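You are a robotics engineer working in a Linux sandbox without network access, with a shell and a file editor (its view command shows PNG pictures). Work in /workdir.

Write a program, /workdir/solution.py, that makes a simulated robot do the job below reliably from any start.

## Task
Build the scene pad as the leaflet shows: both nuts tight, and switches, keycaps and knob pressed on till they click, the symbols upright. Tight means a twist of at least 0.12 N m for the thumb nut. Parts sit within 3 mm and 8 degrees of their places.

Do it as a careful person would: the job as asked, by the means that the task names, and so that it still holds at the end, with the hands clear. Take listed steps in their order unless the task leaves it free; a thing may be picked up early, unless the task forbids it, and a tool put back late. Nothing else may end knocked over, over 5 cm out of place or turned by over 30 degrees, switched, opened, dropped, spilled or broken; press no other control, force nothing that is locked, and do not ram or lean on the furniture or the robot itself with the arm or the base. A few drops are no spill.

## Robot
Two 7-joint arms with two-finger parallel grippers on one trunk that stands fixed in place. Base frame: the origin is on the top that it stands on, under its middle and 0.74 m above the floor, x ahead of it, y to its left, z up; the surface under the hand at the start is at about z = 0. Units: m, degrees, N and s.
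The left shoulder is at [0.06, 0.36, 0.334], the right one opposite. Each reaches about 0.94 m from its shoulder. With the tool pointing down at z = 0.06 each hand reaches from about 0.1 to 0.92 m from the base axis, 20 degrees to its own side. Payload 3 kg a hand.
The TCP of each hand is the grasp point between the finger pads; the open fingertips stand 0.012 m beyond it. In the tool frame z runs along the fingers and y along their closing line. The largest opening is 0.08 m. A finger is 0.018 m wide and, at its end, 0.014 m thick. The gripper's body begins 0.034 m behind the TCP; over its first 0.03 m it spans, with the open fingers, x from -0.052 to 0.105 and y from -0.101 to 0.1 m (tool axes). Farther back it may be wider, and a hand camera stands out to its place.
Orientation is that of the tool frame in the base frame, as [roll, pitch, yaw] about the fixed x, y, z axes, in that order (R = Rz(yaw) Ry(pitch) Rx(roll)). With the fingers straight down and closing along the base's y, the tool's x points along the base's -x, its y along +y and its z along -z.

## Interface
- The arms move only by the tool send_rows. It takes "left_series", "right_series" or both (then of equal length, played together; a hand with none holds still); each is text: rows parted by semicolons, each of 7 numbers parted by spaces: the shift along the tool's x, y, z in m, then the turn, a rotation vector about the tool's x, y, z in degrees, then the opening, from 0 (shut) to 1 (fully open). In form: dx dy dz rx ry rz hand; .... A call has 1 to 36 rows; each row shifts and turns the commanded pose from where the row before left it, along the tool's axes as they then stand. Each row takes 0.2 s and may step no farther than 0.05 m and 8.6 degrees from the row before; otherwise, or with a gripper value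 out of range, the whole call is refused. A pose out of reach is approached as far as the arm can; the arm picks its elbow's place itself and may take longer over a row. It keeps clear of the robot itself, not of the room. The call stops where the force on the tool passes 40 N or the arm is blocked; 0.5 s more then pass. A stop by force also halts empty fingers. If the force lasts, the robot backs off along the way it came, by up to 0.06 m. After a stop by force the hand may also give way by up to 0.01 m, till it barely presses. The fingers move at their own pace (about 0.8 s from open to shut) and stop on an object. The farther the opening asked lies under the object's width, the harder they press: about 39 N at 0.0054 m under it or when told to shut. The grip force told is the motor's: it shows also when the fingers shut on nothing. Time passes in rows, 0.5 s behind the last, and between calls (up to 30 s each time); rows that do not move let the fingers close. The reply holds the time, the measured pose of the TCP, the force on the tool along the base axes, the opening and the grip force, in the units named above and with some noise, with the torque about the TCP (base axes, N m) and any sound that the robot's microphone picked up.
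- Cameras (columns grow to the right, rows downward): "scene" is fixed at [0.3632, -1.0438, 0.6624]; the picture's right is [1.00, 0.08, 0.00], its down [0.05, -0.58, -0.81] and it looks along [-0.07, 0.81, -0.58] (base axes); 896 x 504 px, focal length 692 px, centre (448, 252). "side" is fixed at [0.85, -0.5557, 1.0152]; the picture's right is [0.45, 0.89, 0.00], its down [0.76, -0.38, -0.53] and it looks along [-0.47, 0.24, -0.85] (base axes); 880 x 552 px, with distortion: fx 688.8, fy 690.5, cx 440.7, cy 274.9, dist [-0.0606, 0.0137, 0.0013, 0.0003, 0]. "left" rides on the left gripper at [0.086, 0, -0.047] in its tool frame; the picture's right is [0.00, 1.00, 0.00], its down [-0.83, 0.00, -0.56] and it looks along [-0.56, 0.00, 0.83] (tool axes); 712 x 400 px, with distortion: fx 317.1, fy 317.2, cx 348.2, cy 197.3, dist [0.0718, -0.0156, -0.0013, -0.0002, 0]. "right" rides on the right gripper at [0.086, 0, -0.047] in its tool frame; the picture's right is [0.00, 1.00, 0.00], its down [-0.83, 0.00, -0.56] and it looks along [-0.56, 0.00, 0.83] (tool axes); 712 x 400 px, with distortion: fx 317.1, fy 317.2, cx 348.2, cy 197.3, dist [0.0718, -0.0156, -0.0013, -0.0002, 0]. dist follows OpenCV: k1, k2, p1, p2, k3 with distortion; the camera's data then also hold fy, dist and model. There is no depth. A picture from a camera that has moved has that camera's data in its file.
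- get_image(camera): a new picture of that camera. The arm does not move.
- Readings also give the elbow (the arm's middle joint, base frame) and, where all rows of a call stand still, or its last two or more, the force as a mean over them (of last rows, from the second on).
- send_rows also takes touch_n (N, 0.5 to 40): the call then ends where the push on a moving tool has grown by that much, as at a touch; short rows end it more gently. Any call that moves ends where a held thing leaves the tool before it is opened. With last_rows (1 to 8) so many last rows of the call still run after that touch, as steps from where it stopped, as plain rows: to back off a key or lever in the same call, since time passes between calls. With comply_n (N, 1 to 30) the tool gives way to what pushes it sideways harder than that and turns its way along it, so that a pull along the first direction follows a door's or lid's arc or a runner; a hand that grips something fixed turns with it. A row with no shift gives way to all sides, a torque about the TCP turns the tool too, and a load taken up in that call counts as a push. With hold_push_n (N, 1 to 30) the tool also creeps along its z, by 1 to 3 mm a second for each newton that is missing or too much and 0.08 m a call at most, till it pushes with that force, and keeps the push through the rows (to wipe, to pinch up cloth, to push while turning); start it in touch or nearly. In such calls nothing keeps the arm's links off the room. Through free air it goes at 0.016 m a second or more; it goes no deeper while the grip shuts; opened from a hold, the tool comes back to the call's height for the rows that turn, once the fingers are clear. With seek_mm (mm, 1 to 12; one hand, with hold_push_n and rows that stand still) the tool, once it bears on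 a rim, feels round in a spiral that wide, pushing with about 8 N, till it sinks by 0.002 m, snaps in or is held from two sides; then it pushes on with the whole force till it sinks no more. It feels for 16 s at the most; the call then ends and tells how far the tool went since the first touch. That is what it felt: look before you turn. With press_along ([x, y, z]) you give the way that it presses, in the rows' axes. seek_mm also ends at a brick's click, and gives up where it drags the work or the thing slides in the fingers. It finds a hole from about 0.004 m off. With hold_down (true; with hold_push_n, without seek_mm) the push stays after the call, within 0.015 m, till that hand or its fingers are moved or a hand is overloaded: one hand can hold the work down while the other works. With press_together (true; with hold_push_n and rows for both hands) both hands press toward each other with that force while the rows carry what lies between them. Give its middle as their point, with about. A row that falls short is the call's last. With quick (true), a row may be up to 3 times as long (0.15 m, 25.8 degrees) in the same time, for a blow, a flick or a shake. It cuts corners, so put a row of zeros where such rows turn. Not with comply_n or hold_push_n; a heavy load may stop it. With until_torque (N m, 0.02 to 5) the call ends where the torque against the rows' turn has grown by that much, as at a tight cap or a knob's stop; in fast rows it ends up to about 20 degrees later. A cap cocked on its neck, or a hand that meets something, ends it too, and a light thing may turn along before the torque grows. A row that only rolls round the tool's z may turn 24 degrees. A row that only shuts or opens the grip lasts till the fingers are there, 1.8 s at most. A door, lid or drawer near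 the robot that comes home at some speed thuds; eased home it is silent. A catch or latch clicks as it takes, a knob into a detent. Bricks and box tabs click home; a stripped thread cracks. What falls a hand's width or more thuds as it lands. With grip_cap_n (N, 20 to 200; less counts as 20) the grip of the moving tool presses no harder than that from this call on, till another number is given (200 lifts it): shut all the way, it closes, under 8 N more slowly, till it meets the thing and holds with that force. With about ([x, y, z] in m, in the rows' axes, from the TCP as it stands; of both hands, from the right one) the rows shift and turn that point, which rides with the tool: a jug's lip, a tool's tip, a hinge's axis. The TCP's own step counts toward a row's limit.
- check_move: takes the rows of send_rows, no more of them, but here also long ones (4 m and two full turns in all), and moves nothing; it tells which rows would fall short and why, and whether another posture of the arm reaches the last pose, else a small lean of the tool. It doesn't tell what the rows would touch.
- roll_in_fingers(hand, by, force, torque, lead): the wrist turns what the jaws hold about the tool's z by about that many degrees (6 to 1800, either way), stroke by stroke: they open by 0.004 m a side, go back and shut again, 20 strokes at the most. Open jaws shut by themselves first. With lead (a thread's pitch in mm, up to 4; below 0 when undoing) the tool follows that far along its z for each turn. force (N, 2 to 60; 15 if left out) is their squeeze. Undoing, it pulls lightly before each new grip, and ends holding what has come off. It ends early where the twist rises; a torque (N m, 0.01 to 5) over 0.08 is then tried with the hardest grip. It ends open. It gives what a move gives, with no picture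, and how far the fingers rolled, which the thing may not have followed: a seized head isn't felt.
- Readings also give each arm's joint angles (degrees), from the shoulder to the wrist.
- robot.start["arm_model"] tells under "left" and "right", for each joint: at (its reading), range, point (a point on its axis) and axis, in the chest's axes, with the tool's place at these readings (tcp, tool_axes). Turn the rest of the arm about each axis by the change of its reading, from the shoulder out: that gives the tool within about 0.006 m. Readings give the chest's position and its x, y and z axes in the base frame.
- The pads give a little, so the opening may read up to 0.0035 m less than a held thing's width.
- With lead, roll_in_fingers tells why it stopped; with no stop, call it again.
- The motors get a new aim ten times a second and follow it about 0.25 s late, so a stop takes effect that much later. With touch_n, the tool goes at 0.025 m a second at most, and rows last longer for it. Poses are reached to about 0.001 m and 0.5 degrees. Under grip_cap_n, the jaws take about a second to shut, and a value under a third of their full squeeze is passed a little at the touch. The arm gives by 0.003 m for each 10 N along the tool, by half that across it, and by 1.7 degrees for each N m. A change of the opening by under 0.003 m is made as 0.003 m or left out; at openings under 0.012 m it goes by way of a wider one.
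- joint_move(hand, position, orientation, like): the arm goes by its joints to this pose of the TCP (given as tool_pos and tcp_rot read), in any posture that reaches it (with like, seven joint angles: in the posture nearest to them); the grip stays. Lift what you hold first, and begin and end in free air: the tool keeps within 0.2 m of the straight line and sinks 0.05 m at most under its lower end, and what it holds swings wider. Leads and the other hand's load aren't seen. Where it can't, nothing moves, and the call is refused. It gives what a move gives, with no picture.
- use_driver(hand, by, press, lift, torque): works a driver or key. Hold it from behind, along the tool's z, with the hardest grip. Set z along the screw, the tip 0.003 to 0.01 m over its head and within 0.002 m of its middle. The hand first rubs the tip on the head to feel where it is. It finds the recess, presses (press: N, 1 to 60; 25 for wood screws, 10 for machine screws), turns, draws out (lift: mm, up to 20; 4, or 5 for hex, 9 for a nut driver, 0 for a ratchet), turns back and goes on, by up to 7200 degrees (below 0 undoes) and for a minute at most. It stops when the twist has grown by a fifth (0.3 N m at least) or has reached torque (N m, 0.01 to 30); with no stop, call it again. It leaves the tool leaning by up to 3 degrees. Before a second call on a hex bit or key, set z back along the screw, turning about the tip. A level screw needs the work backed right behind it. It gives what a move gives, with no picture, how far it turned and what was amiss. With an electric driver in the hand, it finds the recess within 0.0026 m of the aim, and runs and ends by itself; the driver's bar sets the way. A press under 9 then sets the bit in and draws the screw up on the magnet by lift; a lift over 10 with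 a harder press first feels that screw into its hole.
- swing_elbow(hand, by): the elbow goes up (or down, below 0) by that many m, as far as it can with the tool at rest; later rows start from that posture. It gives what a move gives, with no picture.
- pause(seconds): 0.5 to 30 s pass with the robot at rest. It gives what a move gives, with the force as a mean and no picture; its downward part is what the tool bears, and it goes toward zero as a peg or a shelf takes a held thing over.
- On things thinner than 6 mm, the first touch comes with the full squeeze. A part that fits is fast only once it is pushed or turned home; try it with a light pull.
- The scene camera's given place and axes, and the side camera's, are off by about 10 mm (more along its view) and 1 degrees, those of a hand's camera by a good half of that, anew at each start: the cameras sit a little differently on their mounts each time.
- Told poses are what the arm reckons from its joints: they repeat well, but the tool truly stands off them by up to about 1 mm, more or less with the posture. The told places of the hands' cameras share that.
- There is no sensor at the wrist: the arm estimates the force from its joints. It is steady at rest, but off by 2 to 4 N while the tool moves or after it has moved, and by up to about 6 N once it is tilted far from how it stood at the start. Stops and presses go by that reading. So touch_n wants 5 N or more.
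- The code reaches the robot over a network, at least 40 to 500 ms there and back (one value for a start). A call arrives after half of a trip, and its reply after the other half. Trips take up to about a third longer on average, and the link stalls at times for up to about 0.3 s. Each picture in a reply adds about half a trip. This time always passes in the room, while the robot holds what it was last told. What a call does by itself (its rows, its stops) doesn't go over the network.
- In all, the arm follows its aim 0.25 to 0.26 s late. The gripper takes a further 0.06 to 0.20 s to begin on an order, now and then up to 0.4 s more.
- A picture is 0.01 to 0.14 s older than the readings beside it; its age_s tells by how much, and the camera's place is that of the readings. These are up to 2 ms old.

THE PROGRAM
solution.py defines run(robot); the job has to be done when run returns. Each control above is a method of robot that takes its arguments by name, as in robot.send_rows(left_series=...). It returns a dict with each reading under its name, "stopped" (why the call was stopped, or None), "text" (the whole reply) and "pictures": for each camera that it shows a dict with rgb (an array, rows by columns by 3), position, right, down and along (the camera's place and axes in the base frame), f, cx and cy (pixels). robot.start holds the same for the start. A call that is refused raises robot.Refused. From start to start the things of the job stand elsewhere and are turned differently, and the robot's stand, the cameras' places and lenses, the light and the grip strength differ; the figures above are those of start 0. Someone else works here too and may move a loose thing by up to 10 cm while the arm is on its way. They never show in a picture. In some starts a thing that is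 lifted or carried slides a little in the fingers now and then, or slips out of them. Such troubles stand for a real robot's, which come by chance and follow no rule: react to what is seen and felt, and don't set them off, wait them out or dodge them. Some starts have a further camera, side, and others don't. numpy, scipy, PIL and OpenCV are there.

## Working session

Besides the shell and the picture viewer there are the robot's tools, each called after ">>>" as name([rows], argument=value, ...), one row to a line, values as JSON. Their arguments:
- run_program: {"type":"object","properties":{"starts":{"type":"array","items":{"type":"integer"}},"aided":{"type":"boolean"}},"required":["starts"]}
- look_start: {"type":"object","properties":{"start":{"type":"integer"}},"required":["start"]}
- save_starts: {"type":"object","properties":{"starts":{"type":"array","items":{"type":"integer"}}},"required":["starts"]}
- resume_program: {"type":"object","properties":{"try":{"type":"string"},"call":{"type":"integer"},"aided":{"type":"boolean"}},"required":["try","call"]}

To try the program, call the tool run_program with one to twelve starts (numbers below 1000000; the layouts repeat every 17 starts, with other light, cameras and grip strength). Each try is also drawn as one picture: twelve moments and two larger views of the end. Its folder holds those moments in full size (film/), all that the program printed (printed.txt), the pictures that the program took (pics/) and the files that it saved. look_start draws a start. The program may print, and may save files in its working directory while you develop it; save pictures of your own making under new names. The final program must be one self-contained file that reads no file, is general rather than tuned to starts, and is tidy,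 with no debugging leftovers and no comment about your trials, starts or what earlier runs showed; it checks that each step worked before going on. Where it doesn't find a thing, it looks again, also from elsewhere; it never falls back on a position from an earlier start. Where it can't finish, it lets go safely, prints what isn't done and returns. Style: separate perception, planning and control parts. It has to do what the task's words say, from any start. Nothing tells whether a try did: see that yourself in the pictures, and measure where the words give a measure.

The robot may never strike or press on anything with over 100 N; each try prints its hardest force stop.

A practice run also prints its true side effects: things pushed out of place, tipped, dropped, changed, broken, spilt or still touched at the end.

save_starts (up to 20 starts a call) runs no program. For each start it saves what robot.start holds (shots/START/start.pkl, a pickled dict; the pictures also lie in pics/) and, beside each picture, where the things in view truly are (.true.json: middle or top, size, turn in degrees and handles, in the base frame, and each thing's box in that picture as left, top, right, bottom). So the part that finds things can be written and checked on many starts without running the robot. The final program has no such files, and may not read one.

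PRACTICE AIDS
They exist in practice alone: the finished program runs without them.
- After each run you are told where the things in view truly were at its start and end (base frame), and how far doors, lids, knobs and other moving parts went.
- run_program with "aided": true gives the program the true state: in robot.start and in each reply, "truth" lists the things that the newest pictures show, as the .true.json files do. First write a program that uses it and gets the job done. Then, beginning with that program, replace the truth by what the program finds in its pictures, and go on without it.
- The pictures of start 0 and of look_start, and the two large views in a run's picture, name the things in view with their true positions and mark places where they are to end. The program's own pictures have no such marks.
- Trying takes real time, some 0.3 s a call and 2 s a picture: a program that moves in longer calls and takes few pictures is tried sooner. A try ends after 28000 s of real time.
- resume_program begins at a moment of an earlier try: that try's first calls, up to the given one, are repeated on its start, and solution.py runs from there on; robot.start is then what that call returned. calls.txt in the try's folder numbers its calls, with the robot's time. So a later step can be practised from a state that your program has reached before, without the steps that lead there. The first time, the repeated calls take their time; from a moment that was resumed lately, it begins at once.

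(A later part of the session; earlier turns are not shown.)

```bash
cd /workdir && cat src/c_watch.py
```

```text
PAD_BOX = np.array([176, 76, 16]) * MM
LOOK_ALIKES = {"nut": ["pause"], "pause": ["nut"], "knob": ["stop"], "stop": ["knob"], "record": ["switch"],
               "switch": ["stop", "record", "knob"]}
Portrait = namedtuple("Portrait", "arm view pad")            # a view of the pad from above, and the pad's pose in it


def unlikeness(kind, blob):
    names = [kind.name] + LOOK_ALIKES.get(kind.name, [])
    return names.index(blob.name) if blob.name in names else np.inf


class Bench:
    """What is known about the table: the pad, the leaflet, the loose parts and the ground not yet searched."""

    def __init__(self, leaflet, pad):
        self.leaflet, self.pad = leaflet, pad
        self.mounted = []
        self.sheets = {"board": None, "plate": None}        # those that lie loose, with their poses once seen
        self.rest = None                                    # where the plate lay on its rails
        self.blobs = []
        self.suspect = None                                 # where a part fell, till one is taken again
        self.astray = set()                                 # names of the kinds that fell or were missed
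        self.search_anew()

    def search_anew(self):
        cells = ground((0, 0), 0.52, 0.04).reshape(-1, 3)
        cells = apply(self.pad, cells[(np.abs(cells[:, :2]) > (0.12, 0.07)).any(1)]) * [1, 1, 0]
        self.unseen = cells[self.in_the_open(cells, 0.025)]

    def in_the_open(self, places, margin):
        """Whether the places are on the table round the pad, and neither under nor behind the leaflet."""
        x, y, _ = apply(inv(self.leaflet), places).T
        near = (np.abs(apply(inv(self.pad), places)[..., :2]) < np.array([0.56, 0.38]) - 1.6 * margin).all(-1)
        return near & ((np.abs(x) > LEAFLET_WIDTH / 2 + margin) | (y < -margin))

    def note(self, view):
        """Replaces what was known by what the view shows, as far as it shows it well."""
        eye = place_of(view.camera)
        self.note_sheets(view)
        view = view.without(box_corners(self.pad, PAD_BOX), box_corners(self.pad, (0.155, 0.05, 0.04)))
        for pose in self.sheets.values():
            if pose is not None:
                view.hide(box_corners(pose, (*SHEET, PLATE_THICK), 2 * MM))

        def shown(places):
            around = np.reshape(places, (-1, 1, 3)) + square(36, z=8)
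            near = (np.abs(around - eye)[..., :2] < min(1.5 * eye[2], 0.33)).all((1, 2))
            return near & view.plan(np.ones(view.hidden.shape, np.uint8), around).all(1)

        fresh = [blob for blob in blobs(view) if self.in_the_open(blob.place, 0)]
        kept = []
        for old in self.blobs:
            twins = [k for k, new in enumerate(fresh) if norm(new.place - old.place) < 0.018]
            if twins and fresh[twins[0]].distance > (1.3 if fresh[twins[0]].alone >= old.alone else 0.7) * old.distance:
                fresh[twins[0]] = old
            elif not twins and not shown(old.place)[0]:
                kept.append(old)
        self.blobs = kept + fresh
        if len(self.unseen):
            self.unseen = self.unseen[~shown(self.unseen)]

    def note_sheets(self, view):
        eye = place_of(view.camera)
        for name in self.sheets:
            if eye[2] > 0.2:
                stencil = sheet_stencil(SHEET_COLOURS[name], 10)
                pose, score = best_match([view], stencil, eye, min(1.6 * eye[2], 0.7), 5 * MM, range(0, 180, 6))
                if score > 0.75:
                    self.sheets[name] = raised(pose, 8 * MM)

    def leads(self, kind, unlikely=False):
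        """Rough poses at which such a part may lie, the likeliest first."""
        if kind.name in SHEET_COLOURS:
            return [pose for pose in [self.sheets.get(kind.name)] if pose is not None]
        middle = place_of(self.pad) if self.suspect is None else self.suspect
        ranked = sorted(self.blobs, key=lambda blob: (not blob.alone, unlikeness(kind, blob), norm(blob.place - middle)))
        return [frame(blob.place) for blob in ranked if unlikely or blob.alone and unlikeness(kind, blob) < np.inf]

    def other_lies(self, kind, pose):
        """The fallen kinds that have to be reckoned with at this pose."""
        alike = any(unlikeness(kind, blob) < np.inf for blob in self.blobs if apart(frame(blob.place), pose) < 0.015)
        return FALLEN.get(kind.name, []) if alike and kind.name in self.astray else []

    def neighbours(self, part):
        """Kinds and rough poses of the small parts that lie close to this one, the nearest first."""
        others = [(SMALL_KINDS[blob.name], frame(blob.place)) for blob in self.blobs if blob.alone]
        return sorted((pair for pair in others if 0.015 < apart(pair[1], part) < 0.13), key=lambda pair: apart(pair[1], part))

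    def next_to_search(self):
        """The unseen place nearest to the suspect one, or else to the pad; it then counts as searched."""
        middle = place_of(self.pad) if self.suspect is None else self.suspect
        place = self.unseen[norm(self.unseen - middle, axis=1).argmin()]
        self.unseen = self.unseen[norm(self.unseen - place, axis=1) > 0.06]
        return place

    def taken(self, kind, pose):
        self.blobs = [blob for blob in self.blobs if apart(frame(blob.place), pose) > 0.015]
        self.sheets.pop(kind.name, None)
        self.suspect = None
        if kind is PLATE and self.rest is None and pose[2, 3] > 8 * MM:
            self.rest = pose

    def laid_down(self, kind, pose):
        if kind.name in SHEET_COLOURS:
            self.sheets[kind.name] = pose
        else:
            self.blobs.append(Blob(apply(pose, (0, 0, 8 * MM)) * [1, 1, 0], kind.name, 0.2, True))

    def missed(self, kind):
        self.astray.add(kind.name)
        self.search_anew()

    def dropped(self, kind, place):
        """A part fell near this place: the search starts there."""
        if kind.name in SHEET_COLOURS:
            self.sheets[kind.name] = None
        self.missed(kind)
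        self.suspect = place * [1, 1, 0]

    def clutter(self, but=None):
        """Balls that stand for what lies on the table, without the part at the given pose."""
        balls = [(*blob.place[:2], 0.006, 0.0125) for blob in self.blobs
                 if (blob.alone or blob.name != "knob") and (but is None or apart(frame(blob.place), but) > 0.015)]
        balls += [(*apply(self.pad, (*pin, 0.031)), 0.006) for pin in STUDS + [SHAFT] * bool(self.mounted)]
        balls += [(*apply(self.pad @ seat.pose, (0, 0, seat.kind.size[2] - 0.007)), 0.0105) for seat in self.mounted[2:]]
        slabs = [(self.pad, PAD_BOX, 0.003)] + [(self.pad, SHEET, PLATE_Z - 0.01)] * (len(self.mounted) >= 2)
        slabs += [(pose, SHEET, 0.0) for pose in self.sheets.values()
                  if pose is not None and (but is None or apart(pose, but) > 0.03)]
        for pose, size, height in slabs:
            places = np.meshgrid(*(np.linspace(-0.5, 0.5, count) * (side - 0.018) for side, count in zip(size, (12, 4))))
            balls += [(*apply(pose, (x, y, height)), 0.01) for x, y in zip(*map(np.ravel, places))]
        rest, ahead = (self.sheets.get("plate"), 0.14) if self.rest is None else (self.rest, 0.04)
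        if rest is not None:                                # its rails may lie to either side till the plate is seen closely
            balls += [(*apply(rest, (x, y, 0))[:2], 0.006, 0.007) for x in (-0.045, 0.045) for y in np.arange(-0.135, ahead, 0.01)]
        return np.array(balls)

    @property
    def top(self):
        """The edges and the stencil of the pad as far as it is built."""
        if len(self.mounted) >= 2:
            return partial(built_edges, self.mounted), sheet_stencil("orange", PLATE_Z / MM)
        if self.mounted:
            return covered_base_edges, sheet_stencil("green", DECK_Z / MM)
        return base_edges, BASE_STENCIL

    def track_pad(self, views, wide=False):
        """Measures the pad anew, since it slides easily. Tells whether it was found."""
        edges, stencil = self.top
        guess = level(*place_of(self.pad), yaw_of(self.pad))
        if wide:
            yaws = yaw_of(guess) + np.arange(-60, 61, 4)
            guess = best_match(views, stencil, place_of(guess), 0.25, 3 * MM, yaws)[0]
        for reaches, needed in (((5, 3, 2, 1.5), 0.7), ((20, 15, 10, 7, 5, 3, 2, 1.5), 0.42)):
            sighting = settle(edges, views, guess, (4 * MM, 4 * MM, 1.5 * MM, 0.3, 0.3, 3), reaches)
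            if sighting.support > needed and sighting.count > 24:
                self.pad = sighting.pose
                return True
        return False

    def relief(self, points):
        """Heights of the pad, as far as it is built, at points of its frame."""
        boxes = [((0, 0), PAD_BOX[:2], 9 * MM), ((0, 0), SHEET, PLATE_Z)]
        boxes += [(pin, 6 * MM, top) for pin, top in zip(STUDS + [SHAFT], (STUD_TOP, STUD_TOP, SHAFT_TOP))]
        for seat in self.mounted[2:]:
            top = seat.pose[2, 3] + seat.kind.size[2]
            boxes += [(seat.pose[:2, 3], seat.kind.width, top - 3.5 * MM * (seat.kind is SWITCH)), (seat.pose[:2, 3], 5 * MM, top)]
        return np.max([top * (np.abs(points[..., :2] - middle) < np.divide(size, 2)).all(-1) for middle, size, top in boxes], 0)

    def stray(self, portrait, view):
        """Points of the pad's frame that fill a thing which has come to lie on or at the pad since the portrait; or None."""
        grid = ground((0, 0), 0.12, MM)[55:-55] + (0, 0, 0.025)
        (old, was_shown), (new, shown) = (
            [own.plan(image, apply(pad, grid)) for image in (cv2.GaussianBlur(own.tints, (0, 0), 0.8), np.ones(own.hidden.shape))]
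            for own, pad in ((portrait.view, portrait.pad), (view, self.pad)))
        weights, leeway = np.float32([0.6, 1, 0.7]), np.ones((3, 3))
        change = norm((new - np.clip(new, cv2.erode(old, leeway), cv2.dilate(old, leeway))) * weights, axis=2)
        change = np.where(self.relief(grid) > 0, change, np.minimum(change, 1.3 * norm(new * weights, axis=2)))
        odd = ramp(change, 0.1, 0.22) * (was_shown * shown > 0)
        lumps = cv2.GaussianBlur(odd, (0, 0), 5)
        if lumps.max() < 0.25:
            return None
        points = grid[(odd > 0.5) & (norm(grid - grid.reshape(-1, 3)[lumps.argmax()], axis=2) < 0.016)]
        rays = points - place_of(inv(self.pad) @ view.camera)
        layers = [points + rays * (z - 0.025) / rays[:, 2:] for z in np.arange(0.046, 0.005, -0.002)]
        return next(layer for layer in layers if layer[0, 2] < np.percentile(self.relief(layer), 70) + 7 * MM)
```

```bash
cd /workdir && cat src/a_head.py src/f_grasp.py
```

```text
"""Builds the scene pad with two arms, guided by the hand cameras.

The file has five parts: the product and rigid motions, perception, planning, control, and the job.
Lengths are in m and angles in degrees; poses are 4x4 matrices in the base frame unless named otherwise.
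"""
import copy
import itertools
from collections import namedtuple
from contextlib import suppress
from functools import cached_property, partial, reduce

import cv2
import numpy as np
from numpy.linalg import inv, norm
from scipy.ndimage import gaussian_filter, gaussian_filter1d, uniform_filter1d
from scipy.spatial import ConvexHull
from scipy.spatial.distance import cdist
from scipy.spatial.transform import Rotation

MM = 1e-3
SIDES = ("left", "right")

# ======================================================================================================
# The product. Pad frame: origin on the table under the base's middle, x to the right and y to the back
# as the leaflet's view from above shows it (the orange stripe is at the front).
# ======================================================================================================

DECK_Z = 14 * MM
BOARD_THICK = 1.6 * MM
PLATE_THICK = 5 * MM
PLATE_Z = DECK_Z + BOARD_THICK + PLATE_THICK
SHEET = (160 * MM, 58 * MM)                                 # length and width of both board and plate
STUDS = [(-70 * MM, 12 * MM), (70 * MM, 12 * MM)]
STUD_TOP = 34 * MM
SHAFT = (38 * MM, 0.0)
SHAFT_TOP = 37 * MM
KEYS = {
    "record": (-42 * MM, 17.5 * MM), "play": (-18 * MM, 17.5 * MM), "pause": (6 * MM, 17.5 * MM),
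    "stop": (-42 * MM, -17.5 * MM), "plus": (-18 * MM, -17.5 * MM), "minus": (6 * MM, -17.5 * MM),
}
SWITCH_Z = PLATE_Z - 5 * MM                                 # underside of a switch that is home
LEAFLET_WIDTH, LEAFLET_HEIGHT, LEAFLET_LEAN, LEAFLET_DEPTH = 0.42, 0.265, 0.13, 0.193


# ======================================================================================================
# Rigid motions
# ======================================================================================================

def frame(position=(0.0, 0.0, 0.0), rotation=np.eye(3)):
    pose = np.eye(4)
    pose[:3, :3], pose[:3, 3] = rotation, position
    return pose


def shift(x=0.0, y=0.0, z=0.0):
    return frame((x, y, z))


def turn(axis, degrees):
    """Rotation about "x", "y" or "z"; an array of angles gives an array of poses."""
    angle = np.radians(degrees)
    i, j = {"x": (1, 2), "y": (2, 0), "z": (0, 1)}[axis]
    pose = np.tile(np.eye(4), np.shape(angle) + (1, 1))
    pose[..., i, i] = pose[..., j, j] = np.cos(angle)
    pose[..., j, i], pose[..., i, j] = np.sin(angle), -np.sin(angle)
    return pose


def level(x, y, z=0.0, yaw=0.0):
    return shift(x, y, z) @ turn("z", yaw)


def twist(step):
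    """The pose of a shift and a rotation vector, as six numbers."""
    return frame(step[:3], cv2.Rodrigues(np.radians(np.asarray(step[3:6], float)))[0])


def untwist(pose):
    return np.r_[pose[:3, 3], Rotation.from_matrix(pose[:3, :3]).as_rotvec(degrees=True)]


def blend(a, b, share):
    return a @ twist(share * untwist(inv(a) @ b))


def apply(pose, points):
    return np.asarray(points) @ pose[:3, :3].T + pose[:3, 3]


def place_of(pose):
    return pose[:3, 3]


def yaw_of(pose):
    return np.degrees(np.arctan2(pose[1, 0], pose[0, 0]))


def tilt_of(pose):
    return np.degrees(np.arccos(min(1.0, abs(pose[2, 2]))))


def apart(a, b):
    """Level distance between two poses."""
    return norm(a[:2, 3] - b[:2, 3])


def raised(pose, height):
    return shift(z=height) @ pose


def backed(tool, height):
    """The pose that is that much higher, back along the fingers."""
    return tool @ shift(z=height / min(tool[2, 2], -0.5))


def wrap(degrees, period=360):
    return (degrees + period / 2) % period - period / 2


def unit(vectors):
    return vectors / (norm(vectors, axis=-1, keepdims=True) + 1e-12)


DOWN = turn("y", 180)                                       # fingers down, the camera looking along +x
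FINGERTIP = 12.4 * MM                                       # how far the fingers reach beyond the TCP
FULL_OPENING = 0.08


# ------------------------------------------------------------------------------------------------------
# Where to look from, and how to take and set down a part
# ------------------------------------------------------------------------------------------------------

MOUNT = frame((0.086, 0, -0.047), Rotation.from_euler("xyz", (-34.2, 0, 90), degrees=True).as_matrix())
TIPS_TO_TOOL = DOWN @ shift(z=-FINGERTIP)
EASY = 90                                                   # a plan that costs less needs no alternative
ROLL = shift(z=8 * MM) @ turn("y", 83) @ shift(z=-8 * MM)   # as far as the hand can lean between taking and laying down
HOVER = 0.085                                               # height of the TCP over a place of work
ANY_WAY = {5: 10, 18: 5, 34.2: 2, 48: 7}                    # leans of a camera from the vertical, with their costs
FROM_ABOVE = {5: 0, 18: 26, 34.2: 60}


def finger_corners(gap):
    """Corners of the two fingers in the tool frame."""
    profile = ((0, FINGERTIP), (0.0145, FINGERTIP), (0.028, -0.03), (0, -0.035))
    return [np.array([(x, way * (gap / 2 + y), z) for x in (-0.0095, 0.0095) for y, z in profile]) for way in (1, -1)]


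def looking(point, yaw, lean, distance):
    """The tool pose from which the camera sees the point in its middle, leaning from the vertical toward the yaw."""
    camera = level(*point, yaw) @ DOWN @ turn("y", 34.2 - lean) @ frame(rotation=MOUNT[:3, :3]) @ shift(z=-distance)
    return camera @ inv(MOUNT)


def hovering(kind, tool):
    """The pose, back along the fingers, at which the hand travels to and from a place of work."""
    height = HOVER + 0.01 * (kind is BOARD or kind is PLATE) + 0.08 * max(0.0, -tool[2, 0])
    return backed(tool, height - tool[2, 3])


def tips_of(tool):
    return apply(tool, (0, 0, FINGERTIP))


def lowest_point(tool):
    """Height of the fingertips, or of the hand's body if that is lower."""
    balls = np.r_[HAND_BALLS[:-FINGER_BALLS], [(x, 0, FINGERTIP, 0) for x in (-0.009, 0.009)]]
    return (apply(tool, balls[:, :3])[:, 2] - balls[:, 3]).min()


def opening_for(kind):
    return min(FULL_OPENING, kind.width + 0.012)


def load_of(kind, held):
    """Balls for a part that has this pose in the tool frame; small parts vanish between the fingers."""
    if kind.name not in SHEET_COLOURS:
        return NO_LOAD
    places = [(x, y, 0) for x in np.linspace(-0.07, 0.07, 8) for y in (-0.019, 0.019)]
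    return np.c_[apply(held, places), np.full(len(places), 0.014)]


def fingers_clear(tool, opening, clutter):
    """Whether the open fingers can come straight down to this pose."""
    tips = tool @ shift(z=FINGERTIP)
    x, y, z = apply(inv(level(*place_of(tips), yaw_of(tips))), clutter[:, :3]).T
    lean = 0.016 * tool[2, 0] / tool[2, 2]
    along = np.maximum(np.abs(x - lean / 2) - 0.009 - abs(lean) / 2, 0)
    gaps = np.hypot(along, np.maximum(np.abs(y) - opening / 2 - 0.016, 0))
    return bool(((gaps > clutter[:, 3]) | (z + clutter[:, 3] < lowest_point(tool) - tips[2, 3] - 0.3 * MM)
                 | (z - clutter[:, 3] > 0.03)).all())


# Ways to get at a part in a corner, with their risks: how the hand leans, how far the fingers reach past the
# part's middle (mm), and how askew they close on a square part.
TILTS = {0: 0, -12: 4, 15: 4, -22: 9, 30: 8, -33: 16, 43: 14, 50: 20, 55: 30, 58: 45}
BITES = {9: 0, 5: 3, 2: 9, -0.5: 20, -2.5: 35, -4: 55}
SKEWS = {0: 0, -11: 8, 11: 8, -22: 22, 22: 22}


def leaning_grips(kind):
    """Pairs of a risk and a grip, the surest first."""
    if kind.name in SHEET_COLOURS:
        return [(risk + yaw / 9, raised(grip, 0.009 * abs(np.sin(np.radians(tilt)))) @ turn("z", yaw) @ turn("y", tilt) @ TIPS_TO_TOOL)
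                for tilt, risk in TILTS.items() for grip in kind.grips for yaw in ((0, 90) if kind is BOARD else (0,))]
    grips, round_part = [], kind.turns == 12
    for tilt, bite, skew in itertools.product(TILTS, BITES, (0, 15) if round_part else SKEWS):
        tool = turn("y", tilt) @ TIPS_TO_TOOL
        tool = raised(tool, 0.7 * MM - lowest_point(tool))
        angle = np.radians(abs(tilt)) + 1e-6
        ahead = min(0.009 * np.cos(angle), (kind.waist - tips_of(tool)[2]) / np.tan(angle))
        short = ahead - bite * MM
        risk = TILTS[tilt] + BITES[bite] + (0 if round_part else SKEWS[skew])
        if (bite > 0 or not round_part) and short + 0.009 * np.cos(angle) > -2 * MM:
            grips += [(risk, turn("z", yaw_of(grip) + skew) @ shift(np.copysign(1, tilt) * short) @ tool) for grip in kind.grips]
    return sorted(grips, key=lambda pair: pair[0])


ROLLING_GRIPS = [(0, shift(MM, 0, 0.7 * MM - lowest_point(tool)) @ tool)
                 for tool in (turn("y", -33) @ TIPS_TO_TOOL, turn("z", 180) @ turn("y", 50) @ TIPS_TO_TOOL)]

# How to move a part: the arm, the tool's pose on the part, and the part's pose at its goal.
Plan = namedtuple("Plan", "cost arm grip goal")


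class Planner:
    def __init__(self, room, bench, dice):
        self.room, self.bench, self.dice = room, bench, dice
        self.failed = []                                    # arms, with the poses at which they couldn't take a part

    def outlook(self, arms, point, distance, leans):
        """The arm and posture that see the point most easily, from farther off if need be; or None."""
        self.room.clutter = self.bench.clutter()
        options = []
        for farther, (rank, arm) in itertools.product((0, 0.04, 0.08, 0.14), enumerate(arms)):
            for yaw, lean in itertools.product(range(0, 360, 45), leans):
                q, cost = self.room.posture(arm, looking(point, yaw, lean, distance + farther))
                if q is not None and self._sees(arm, q, point):
                    options.append((cost + 25 * rank + leans[lean] + 600 * farther, arm, q))
            if options and min(option[0] for option in options) < 30 + 1000 * farther + 25 * rank:
                break
        return min(options, key=lambda option: option[0])[1:] if options else None

    def _sees(self, arm, q, point):
        line = np.linspace(place_of(arm.chain.tool(q) @ MOUNT), point, 20)
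        on_leaflet = ((line @ self.room.leaflet[:, :3].T + self.room.leaflet[:, 3]).max(1) < 0.01).any()
        return not on_leaflet and ball_gaps(np.c_[line, np.zeros(20)][None], self.room.in_the_way(arm, q))[0] > 0.012

    def calibration_postures(self, arm):
        """Over the base: one posture with the hand rolled all round, and two off to the sides."""
        self.room.clutter = None

        def over(x, height):
            options = [self.room.posture(arm, self.bench.pad @ level(x, 0, height, yaw) @ DOWN) for yaw in range(0, 360, 45)]
            return min(options, key=lambda option: option[1])[0]

        middle = over(0, 0.13)
        rolled = [] if middle is None else [np.r_[middle[:6], roll] for roll in (85, 0, -85, -170)]
        postures = rolled + [q for q in (over(-0.06, 0.19), over(0.06, 0.19)) if q is not None]
        return [q for q in postures if self.room.clearance(arm, q)[0] > 0]

    def easiest(self, arm, tools):
        return min(tools, key=lambda tool: self._reach(arm, None, tool))

    def _reach(self, arm, kind, tool, load=NO_LOAD):
        return self.room.posture(arm, hovering(kind, tool), tool, load)[1]

    def _hopeless(self, arm, tool):
        """Whether the arm has failed at a pose much like this one, and with no less room."""
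        return any(other is arm and apart(pose, tool) < 0.025 and norm(untwist(inv(pose) @ tool)[3:]) < 13
                   and self.room.hand_room(tool) < self.room.hand_room(pose) + 1.5 * MM for other, pose in self.failed)

    def _takes(self, arms, kind, part, grips):
        """Plans, as yet without a goal, for the first few of the grips (with their risks) that can be made."""
        self.room.clutter = self.bench.clutter(but=part)
        obstacles = np.concatenate([self.room.clutter, MAST_BALLS] + [arm.chain.foot for arm in arms])
        plans = []
        for risk, grip in grips:
            tool = part @ grip
            if len(plans) >= 24 or lowest_point(tool) < -6 * MM:
                continue
            if self.room.hand_room(tool) > 0 and fingers_clear(tool, opening_for(kind), obstacles):
                tried = [Plan(self._reach(arm, kind, tool) + 12 * rank + risk, arm, grip, None)
                         for rank, arm in enumerate(arms) if not self._hopeless(arm, tool)]
                plans += [plan for plan in tried if np.isfinite(plan.cost)]
        return sorted(plans, key=lambda plan: plan.cost)

    def _deliveries(self, kind, takes, goals, fits, weight=1):
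        known, plans = {}, []
        for take, goal in itertools.product(takes, goals):
            tool = goal @ take.grip
            key = (take.arm.side, *np.round(tool[:3].ravel(), 3))
            if key not in known:
                known[key] = self._reach(take.arm, kind, tool, load_of(kind, inv(take.grip))) if fits(tool) else np.inf
            plans.append(take._replace(cost=take.cost + weight * known[key], goal=goal))
        return sorted((plan for plan in plans if np.isfinite(plan.cost)), key=lambda plan: plan.cost)

    def to_seat(self, arms, part, seat):
        """Plans that take the part straight to its seat, with the goal in the pad's frame."""
        kind, pad = seat.kind, self.bench.pad
        takes = self._takes(arms, kind, part, [(0, grip @ TIPS_TO_TOOL) for grip in kind.grips])
        self.room.clutter = None
        goals = [pad @ seat.pose @ turn("z", 360 * k / kind.turns) for k in range(kind.turns)]
        between_rows = kind.name not in ("board", "plate", "nut")
        plans = self._deliveries(kind, takes, goals, lambda tool: not between_rows or abs(tool[:3, 1] @ pad[:3, 1]) > 0.99, 2)
        return [plan._replace(goal=inv(pad) @ plan.goal) for plan in plans]

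    def at_seat(self, arms, seat):
        """The arm and the tool pose with which the fingertips come down most easily on the top of a part in its seat."""
        self.room.clutter = None
        tools = [self.bench.pad @ raised(seat.pose, seat.kind.size[2]) @ turn("z", yaw) @ TIPS_TO_TOOL for yaw in (0, 180)]
        return min(itertools.product(arms, tools), key=lambda pair: self._reach(pair[0], None, pair[1]))

    def off_pad(self, arms, stray):
        """Plans to take, from above, the thing that fills these points of the pad; each with the fingers' opening.

        The fingers are to get as low as the parts round it allow, with some room to both sides of it.
        """
        swept = patch(90, 20)[:, [1, 0, 2]]
        swept = swept[np.abs(swept[:, 1]) > 5 * MM]
        options = []
        for yaw, margin, offset in itertools.product(range(0, 180, 15), (14, 9, 4), (0, -4, 4)):
            low, high = np.percentile(apply(turn("z", -yaw), stray)[:, :2], (2, 98), axis=0)
            width = np.clip(high[1] - low[1], 0.016, 0.028)
            tips, opening = turn("z", yaw) @ shift(*(low + high) / 2 + (offset * MM, 0)), width + margin * MM
            flare = 3 * np.maximum(np.abs(swept[:, 1]) - opening / 2 - 0.015, 0)
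            floor = (self.bench.relief(apply(tips, swept)) - flare).max()
            options.append(((2 * floor + width) / MM - 0.5 * margin + abs(offset), raised(tips, floor + MM), opening))
        self.room.clutter = None
        plans = []
        for (cost, tips, opening), arm, yaw in itertools.product(sorted(options, key=lambda option: option[0])[:12], arms, (0, 180)):
            grip = tips @ turn("z", yaw) @ TIPS_TO_TOOL
            plans.append((Plan(cost + 0.1 * self._reach(arm, None, self.bench.pad @ grip), arm, grip, None), opening))
        return sorted((pair for pair in plans if np.isfinite(pair[0].cost)), key=lambda pair: pair[0].cost)

    def free_spots(self, kind, but=None):
        """Poses for the part on bare table near the pad, where both arms reach it easily; the best first."""
        pad, sheet = self.bench.pad, kind.name in SHEET_COLOURS
        places = apply(pad, ground((0, 0), 0.3, 0.02).reshape(-1, 3) * [1, 0.7, 1]) * [1, 1, 0]
        spots = np.array([level(*place, yaw_of(pad) + yaw) for place in places for yaw in range(0, 180 if sheet else 1, 30)])

        def room(balls):
            local = (balls[:, :2] - spots[:, None, :2, 3]) @ spots[:, :2, :2]
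            return (norm(np.maximum(np.abs(local) - kind.size[:2] / 2, 0), axis=2) - balls[:, 3]).min(1, initial=1.0)

        leaflet = np.array(beads(*leaflet_corners(self.bench.leaflet)[[0, 3]], 0.04, 20))
        free = room(np.r_[self.bench.clutter(but), leaflet]) - 4 * MM
        known = room(np.c_[self.bench.unseen, np.full(len(self.bench.unseen), 0.02)]) > 0
        places = spots[:, :3, 3]
        reaches = cdist(places[:, :2], [SHOULDER[:2], SHOULDER[:2] * (1, -1)])
        strain = np.abs(reaches - np.clip(reaches, 0.36, 0.66)).sum(1) + np.maximum(0, 0.25 - norm(places, axis=1))
        merit = 4 * np.minimum(free, 0.035) - strain - 0.15 * norm(places - place_of(pad), axis=1) + 0.1 * known
        usable = (free > 6 * MM) & (apply(inv(self.bench.leaflet), places)[:, 1] < 0)
        chosen = []
        for spot in spots[usable][np.argsort(-merit[usable])]:
            if len(chosen) < 24 and all(apart(spot, other) > 0.03 or yaw_of(spot) != yaw_of(other) for other in chosen):
                chosen.append(spot)
        return chosen

    def _leads_on(self, kind, part):
        """Whether a sheet can go from there straight to its seat, or a fallen part can be rolled there."""
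        if kind.name in SHEET_COLOURS:
            return bool(self.to_seat(self.room.arms, part, SEATS[kind is PLATE]))
        to_roll = kind.edges and not kind.marks and tilt_of(part) < 45
        return not to_roll or bool(self._takes(self.room.arms, kind, raised(part, -2 * MM), ROLLING_GRIPS))

    def aside(self, kind, takes, part=None, lie=np.eye(4)):
        """Plans that bring a part, taken in one of these ways, to a free spot and leave it lying so."""
        clutter, makeshift = self.bench.clutter(but=part), []
        for spot in self.free_spots(kind, part) if takes else []:
            self.room.clutter = clutter
            goals = [spot @ turn("z", yaw) @ lie for yaw in range(0, 360, 180 if kind.name in SHEET_COLOURS else 90)]
            plans = self._deliveries(kind, takes, goals, lambda tool: fingers_clear(tool, opening_for(kind), clutter))
            fit = [goal for goal in goals if any(plan.goal is goal for plan in plans) and self._leads_on(kind, goal)]
            if fit:
                return [plan for plan in plans if any(plan.goal is goal for goal in fit)]
            makeshift = makeshift or plans
        return makeshift

    def rolls(self, arms, kind, part):
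        """Plans that lay a fallen part on its next side, rolling it toward its x or any way that looks the same."""
        for spin in turn("z", self.dice.permutation(kind.turns) * 360 / kind.turns):
            plans = self.aside(kind, self._takes(arms, kind, part @ spin, ROLLING_GRIPS), part, ROLL)
            if plans:
                return [plan._replace(grip=spin @ plan.grip, goal=plan.goal @ inv(spin)) for plan in plans]
        return []

    def out_of_corner(self, arms, kind, part):
        """Plans that move a part which is hard to get at to a free spot, with the hand leaning if need be."""
        takes = self._takes(arms, kind, part, leaning_grips(kind))
        return next(filter(None, (self.aside(kind, takes[k:k + 4], part) for k in range(0, len(takes), 4))), [])
```

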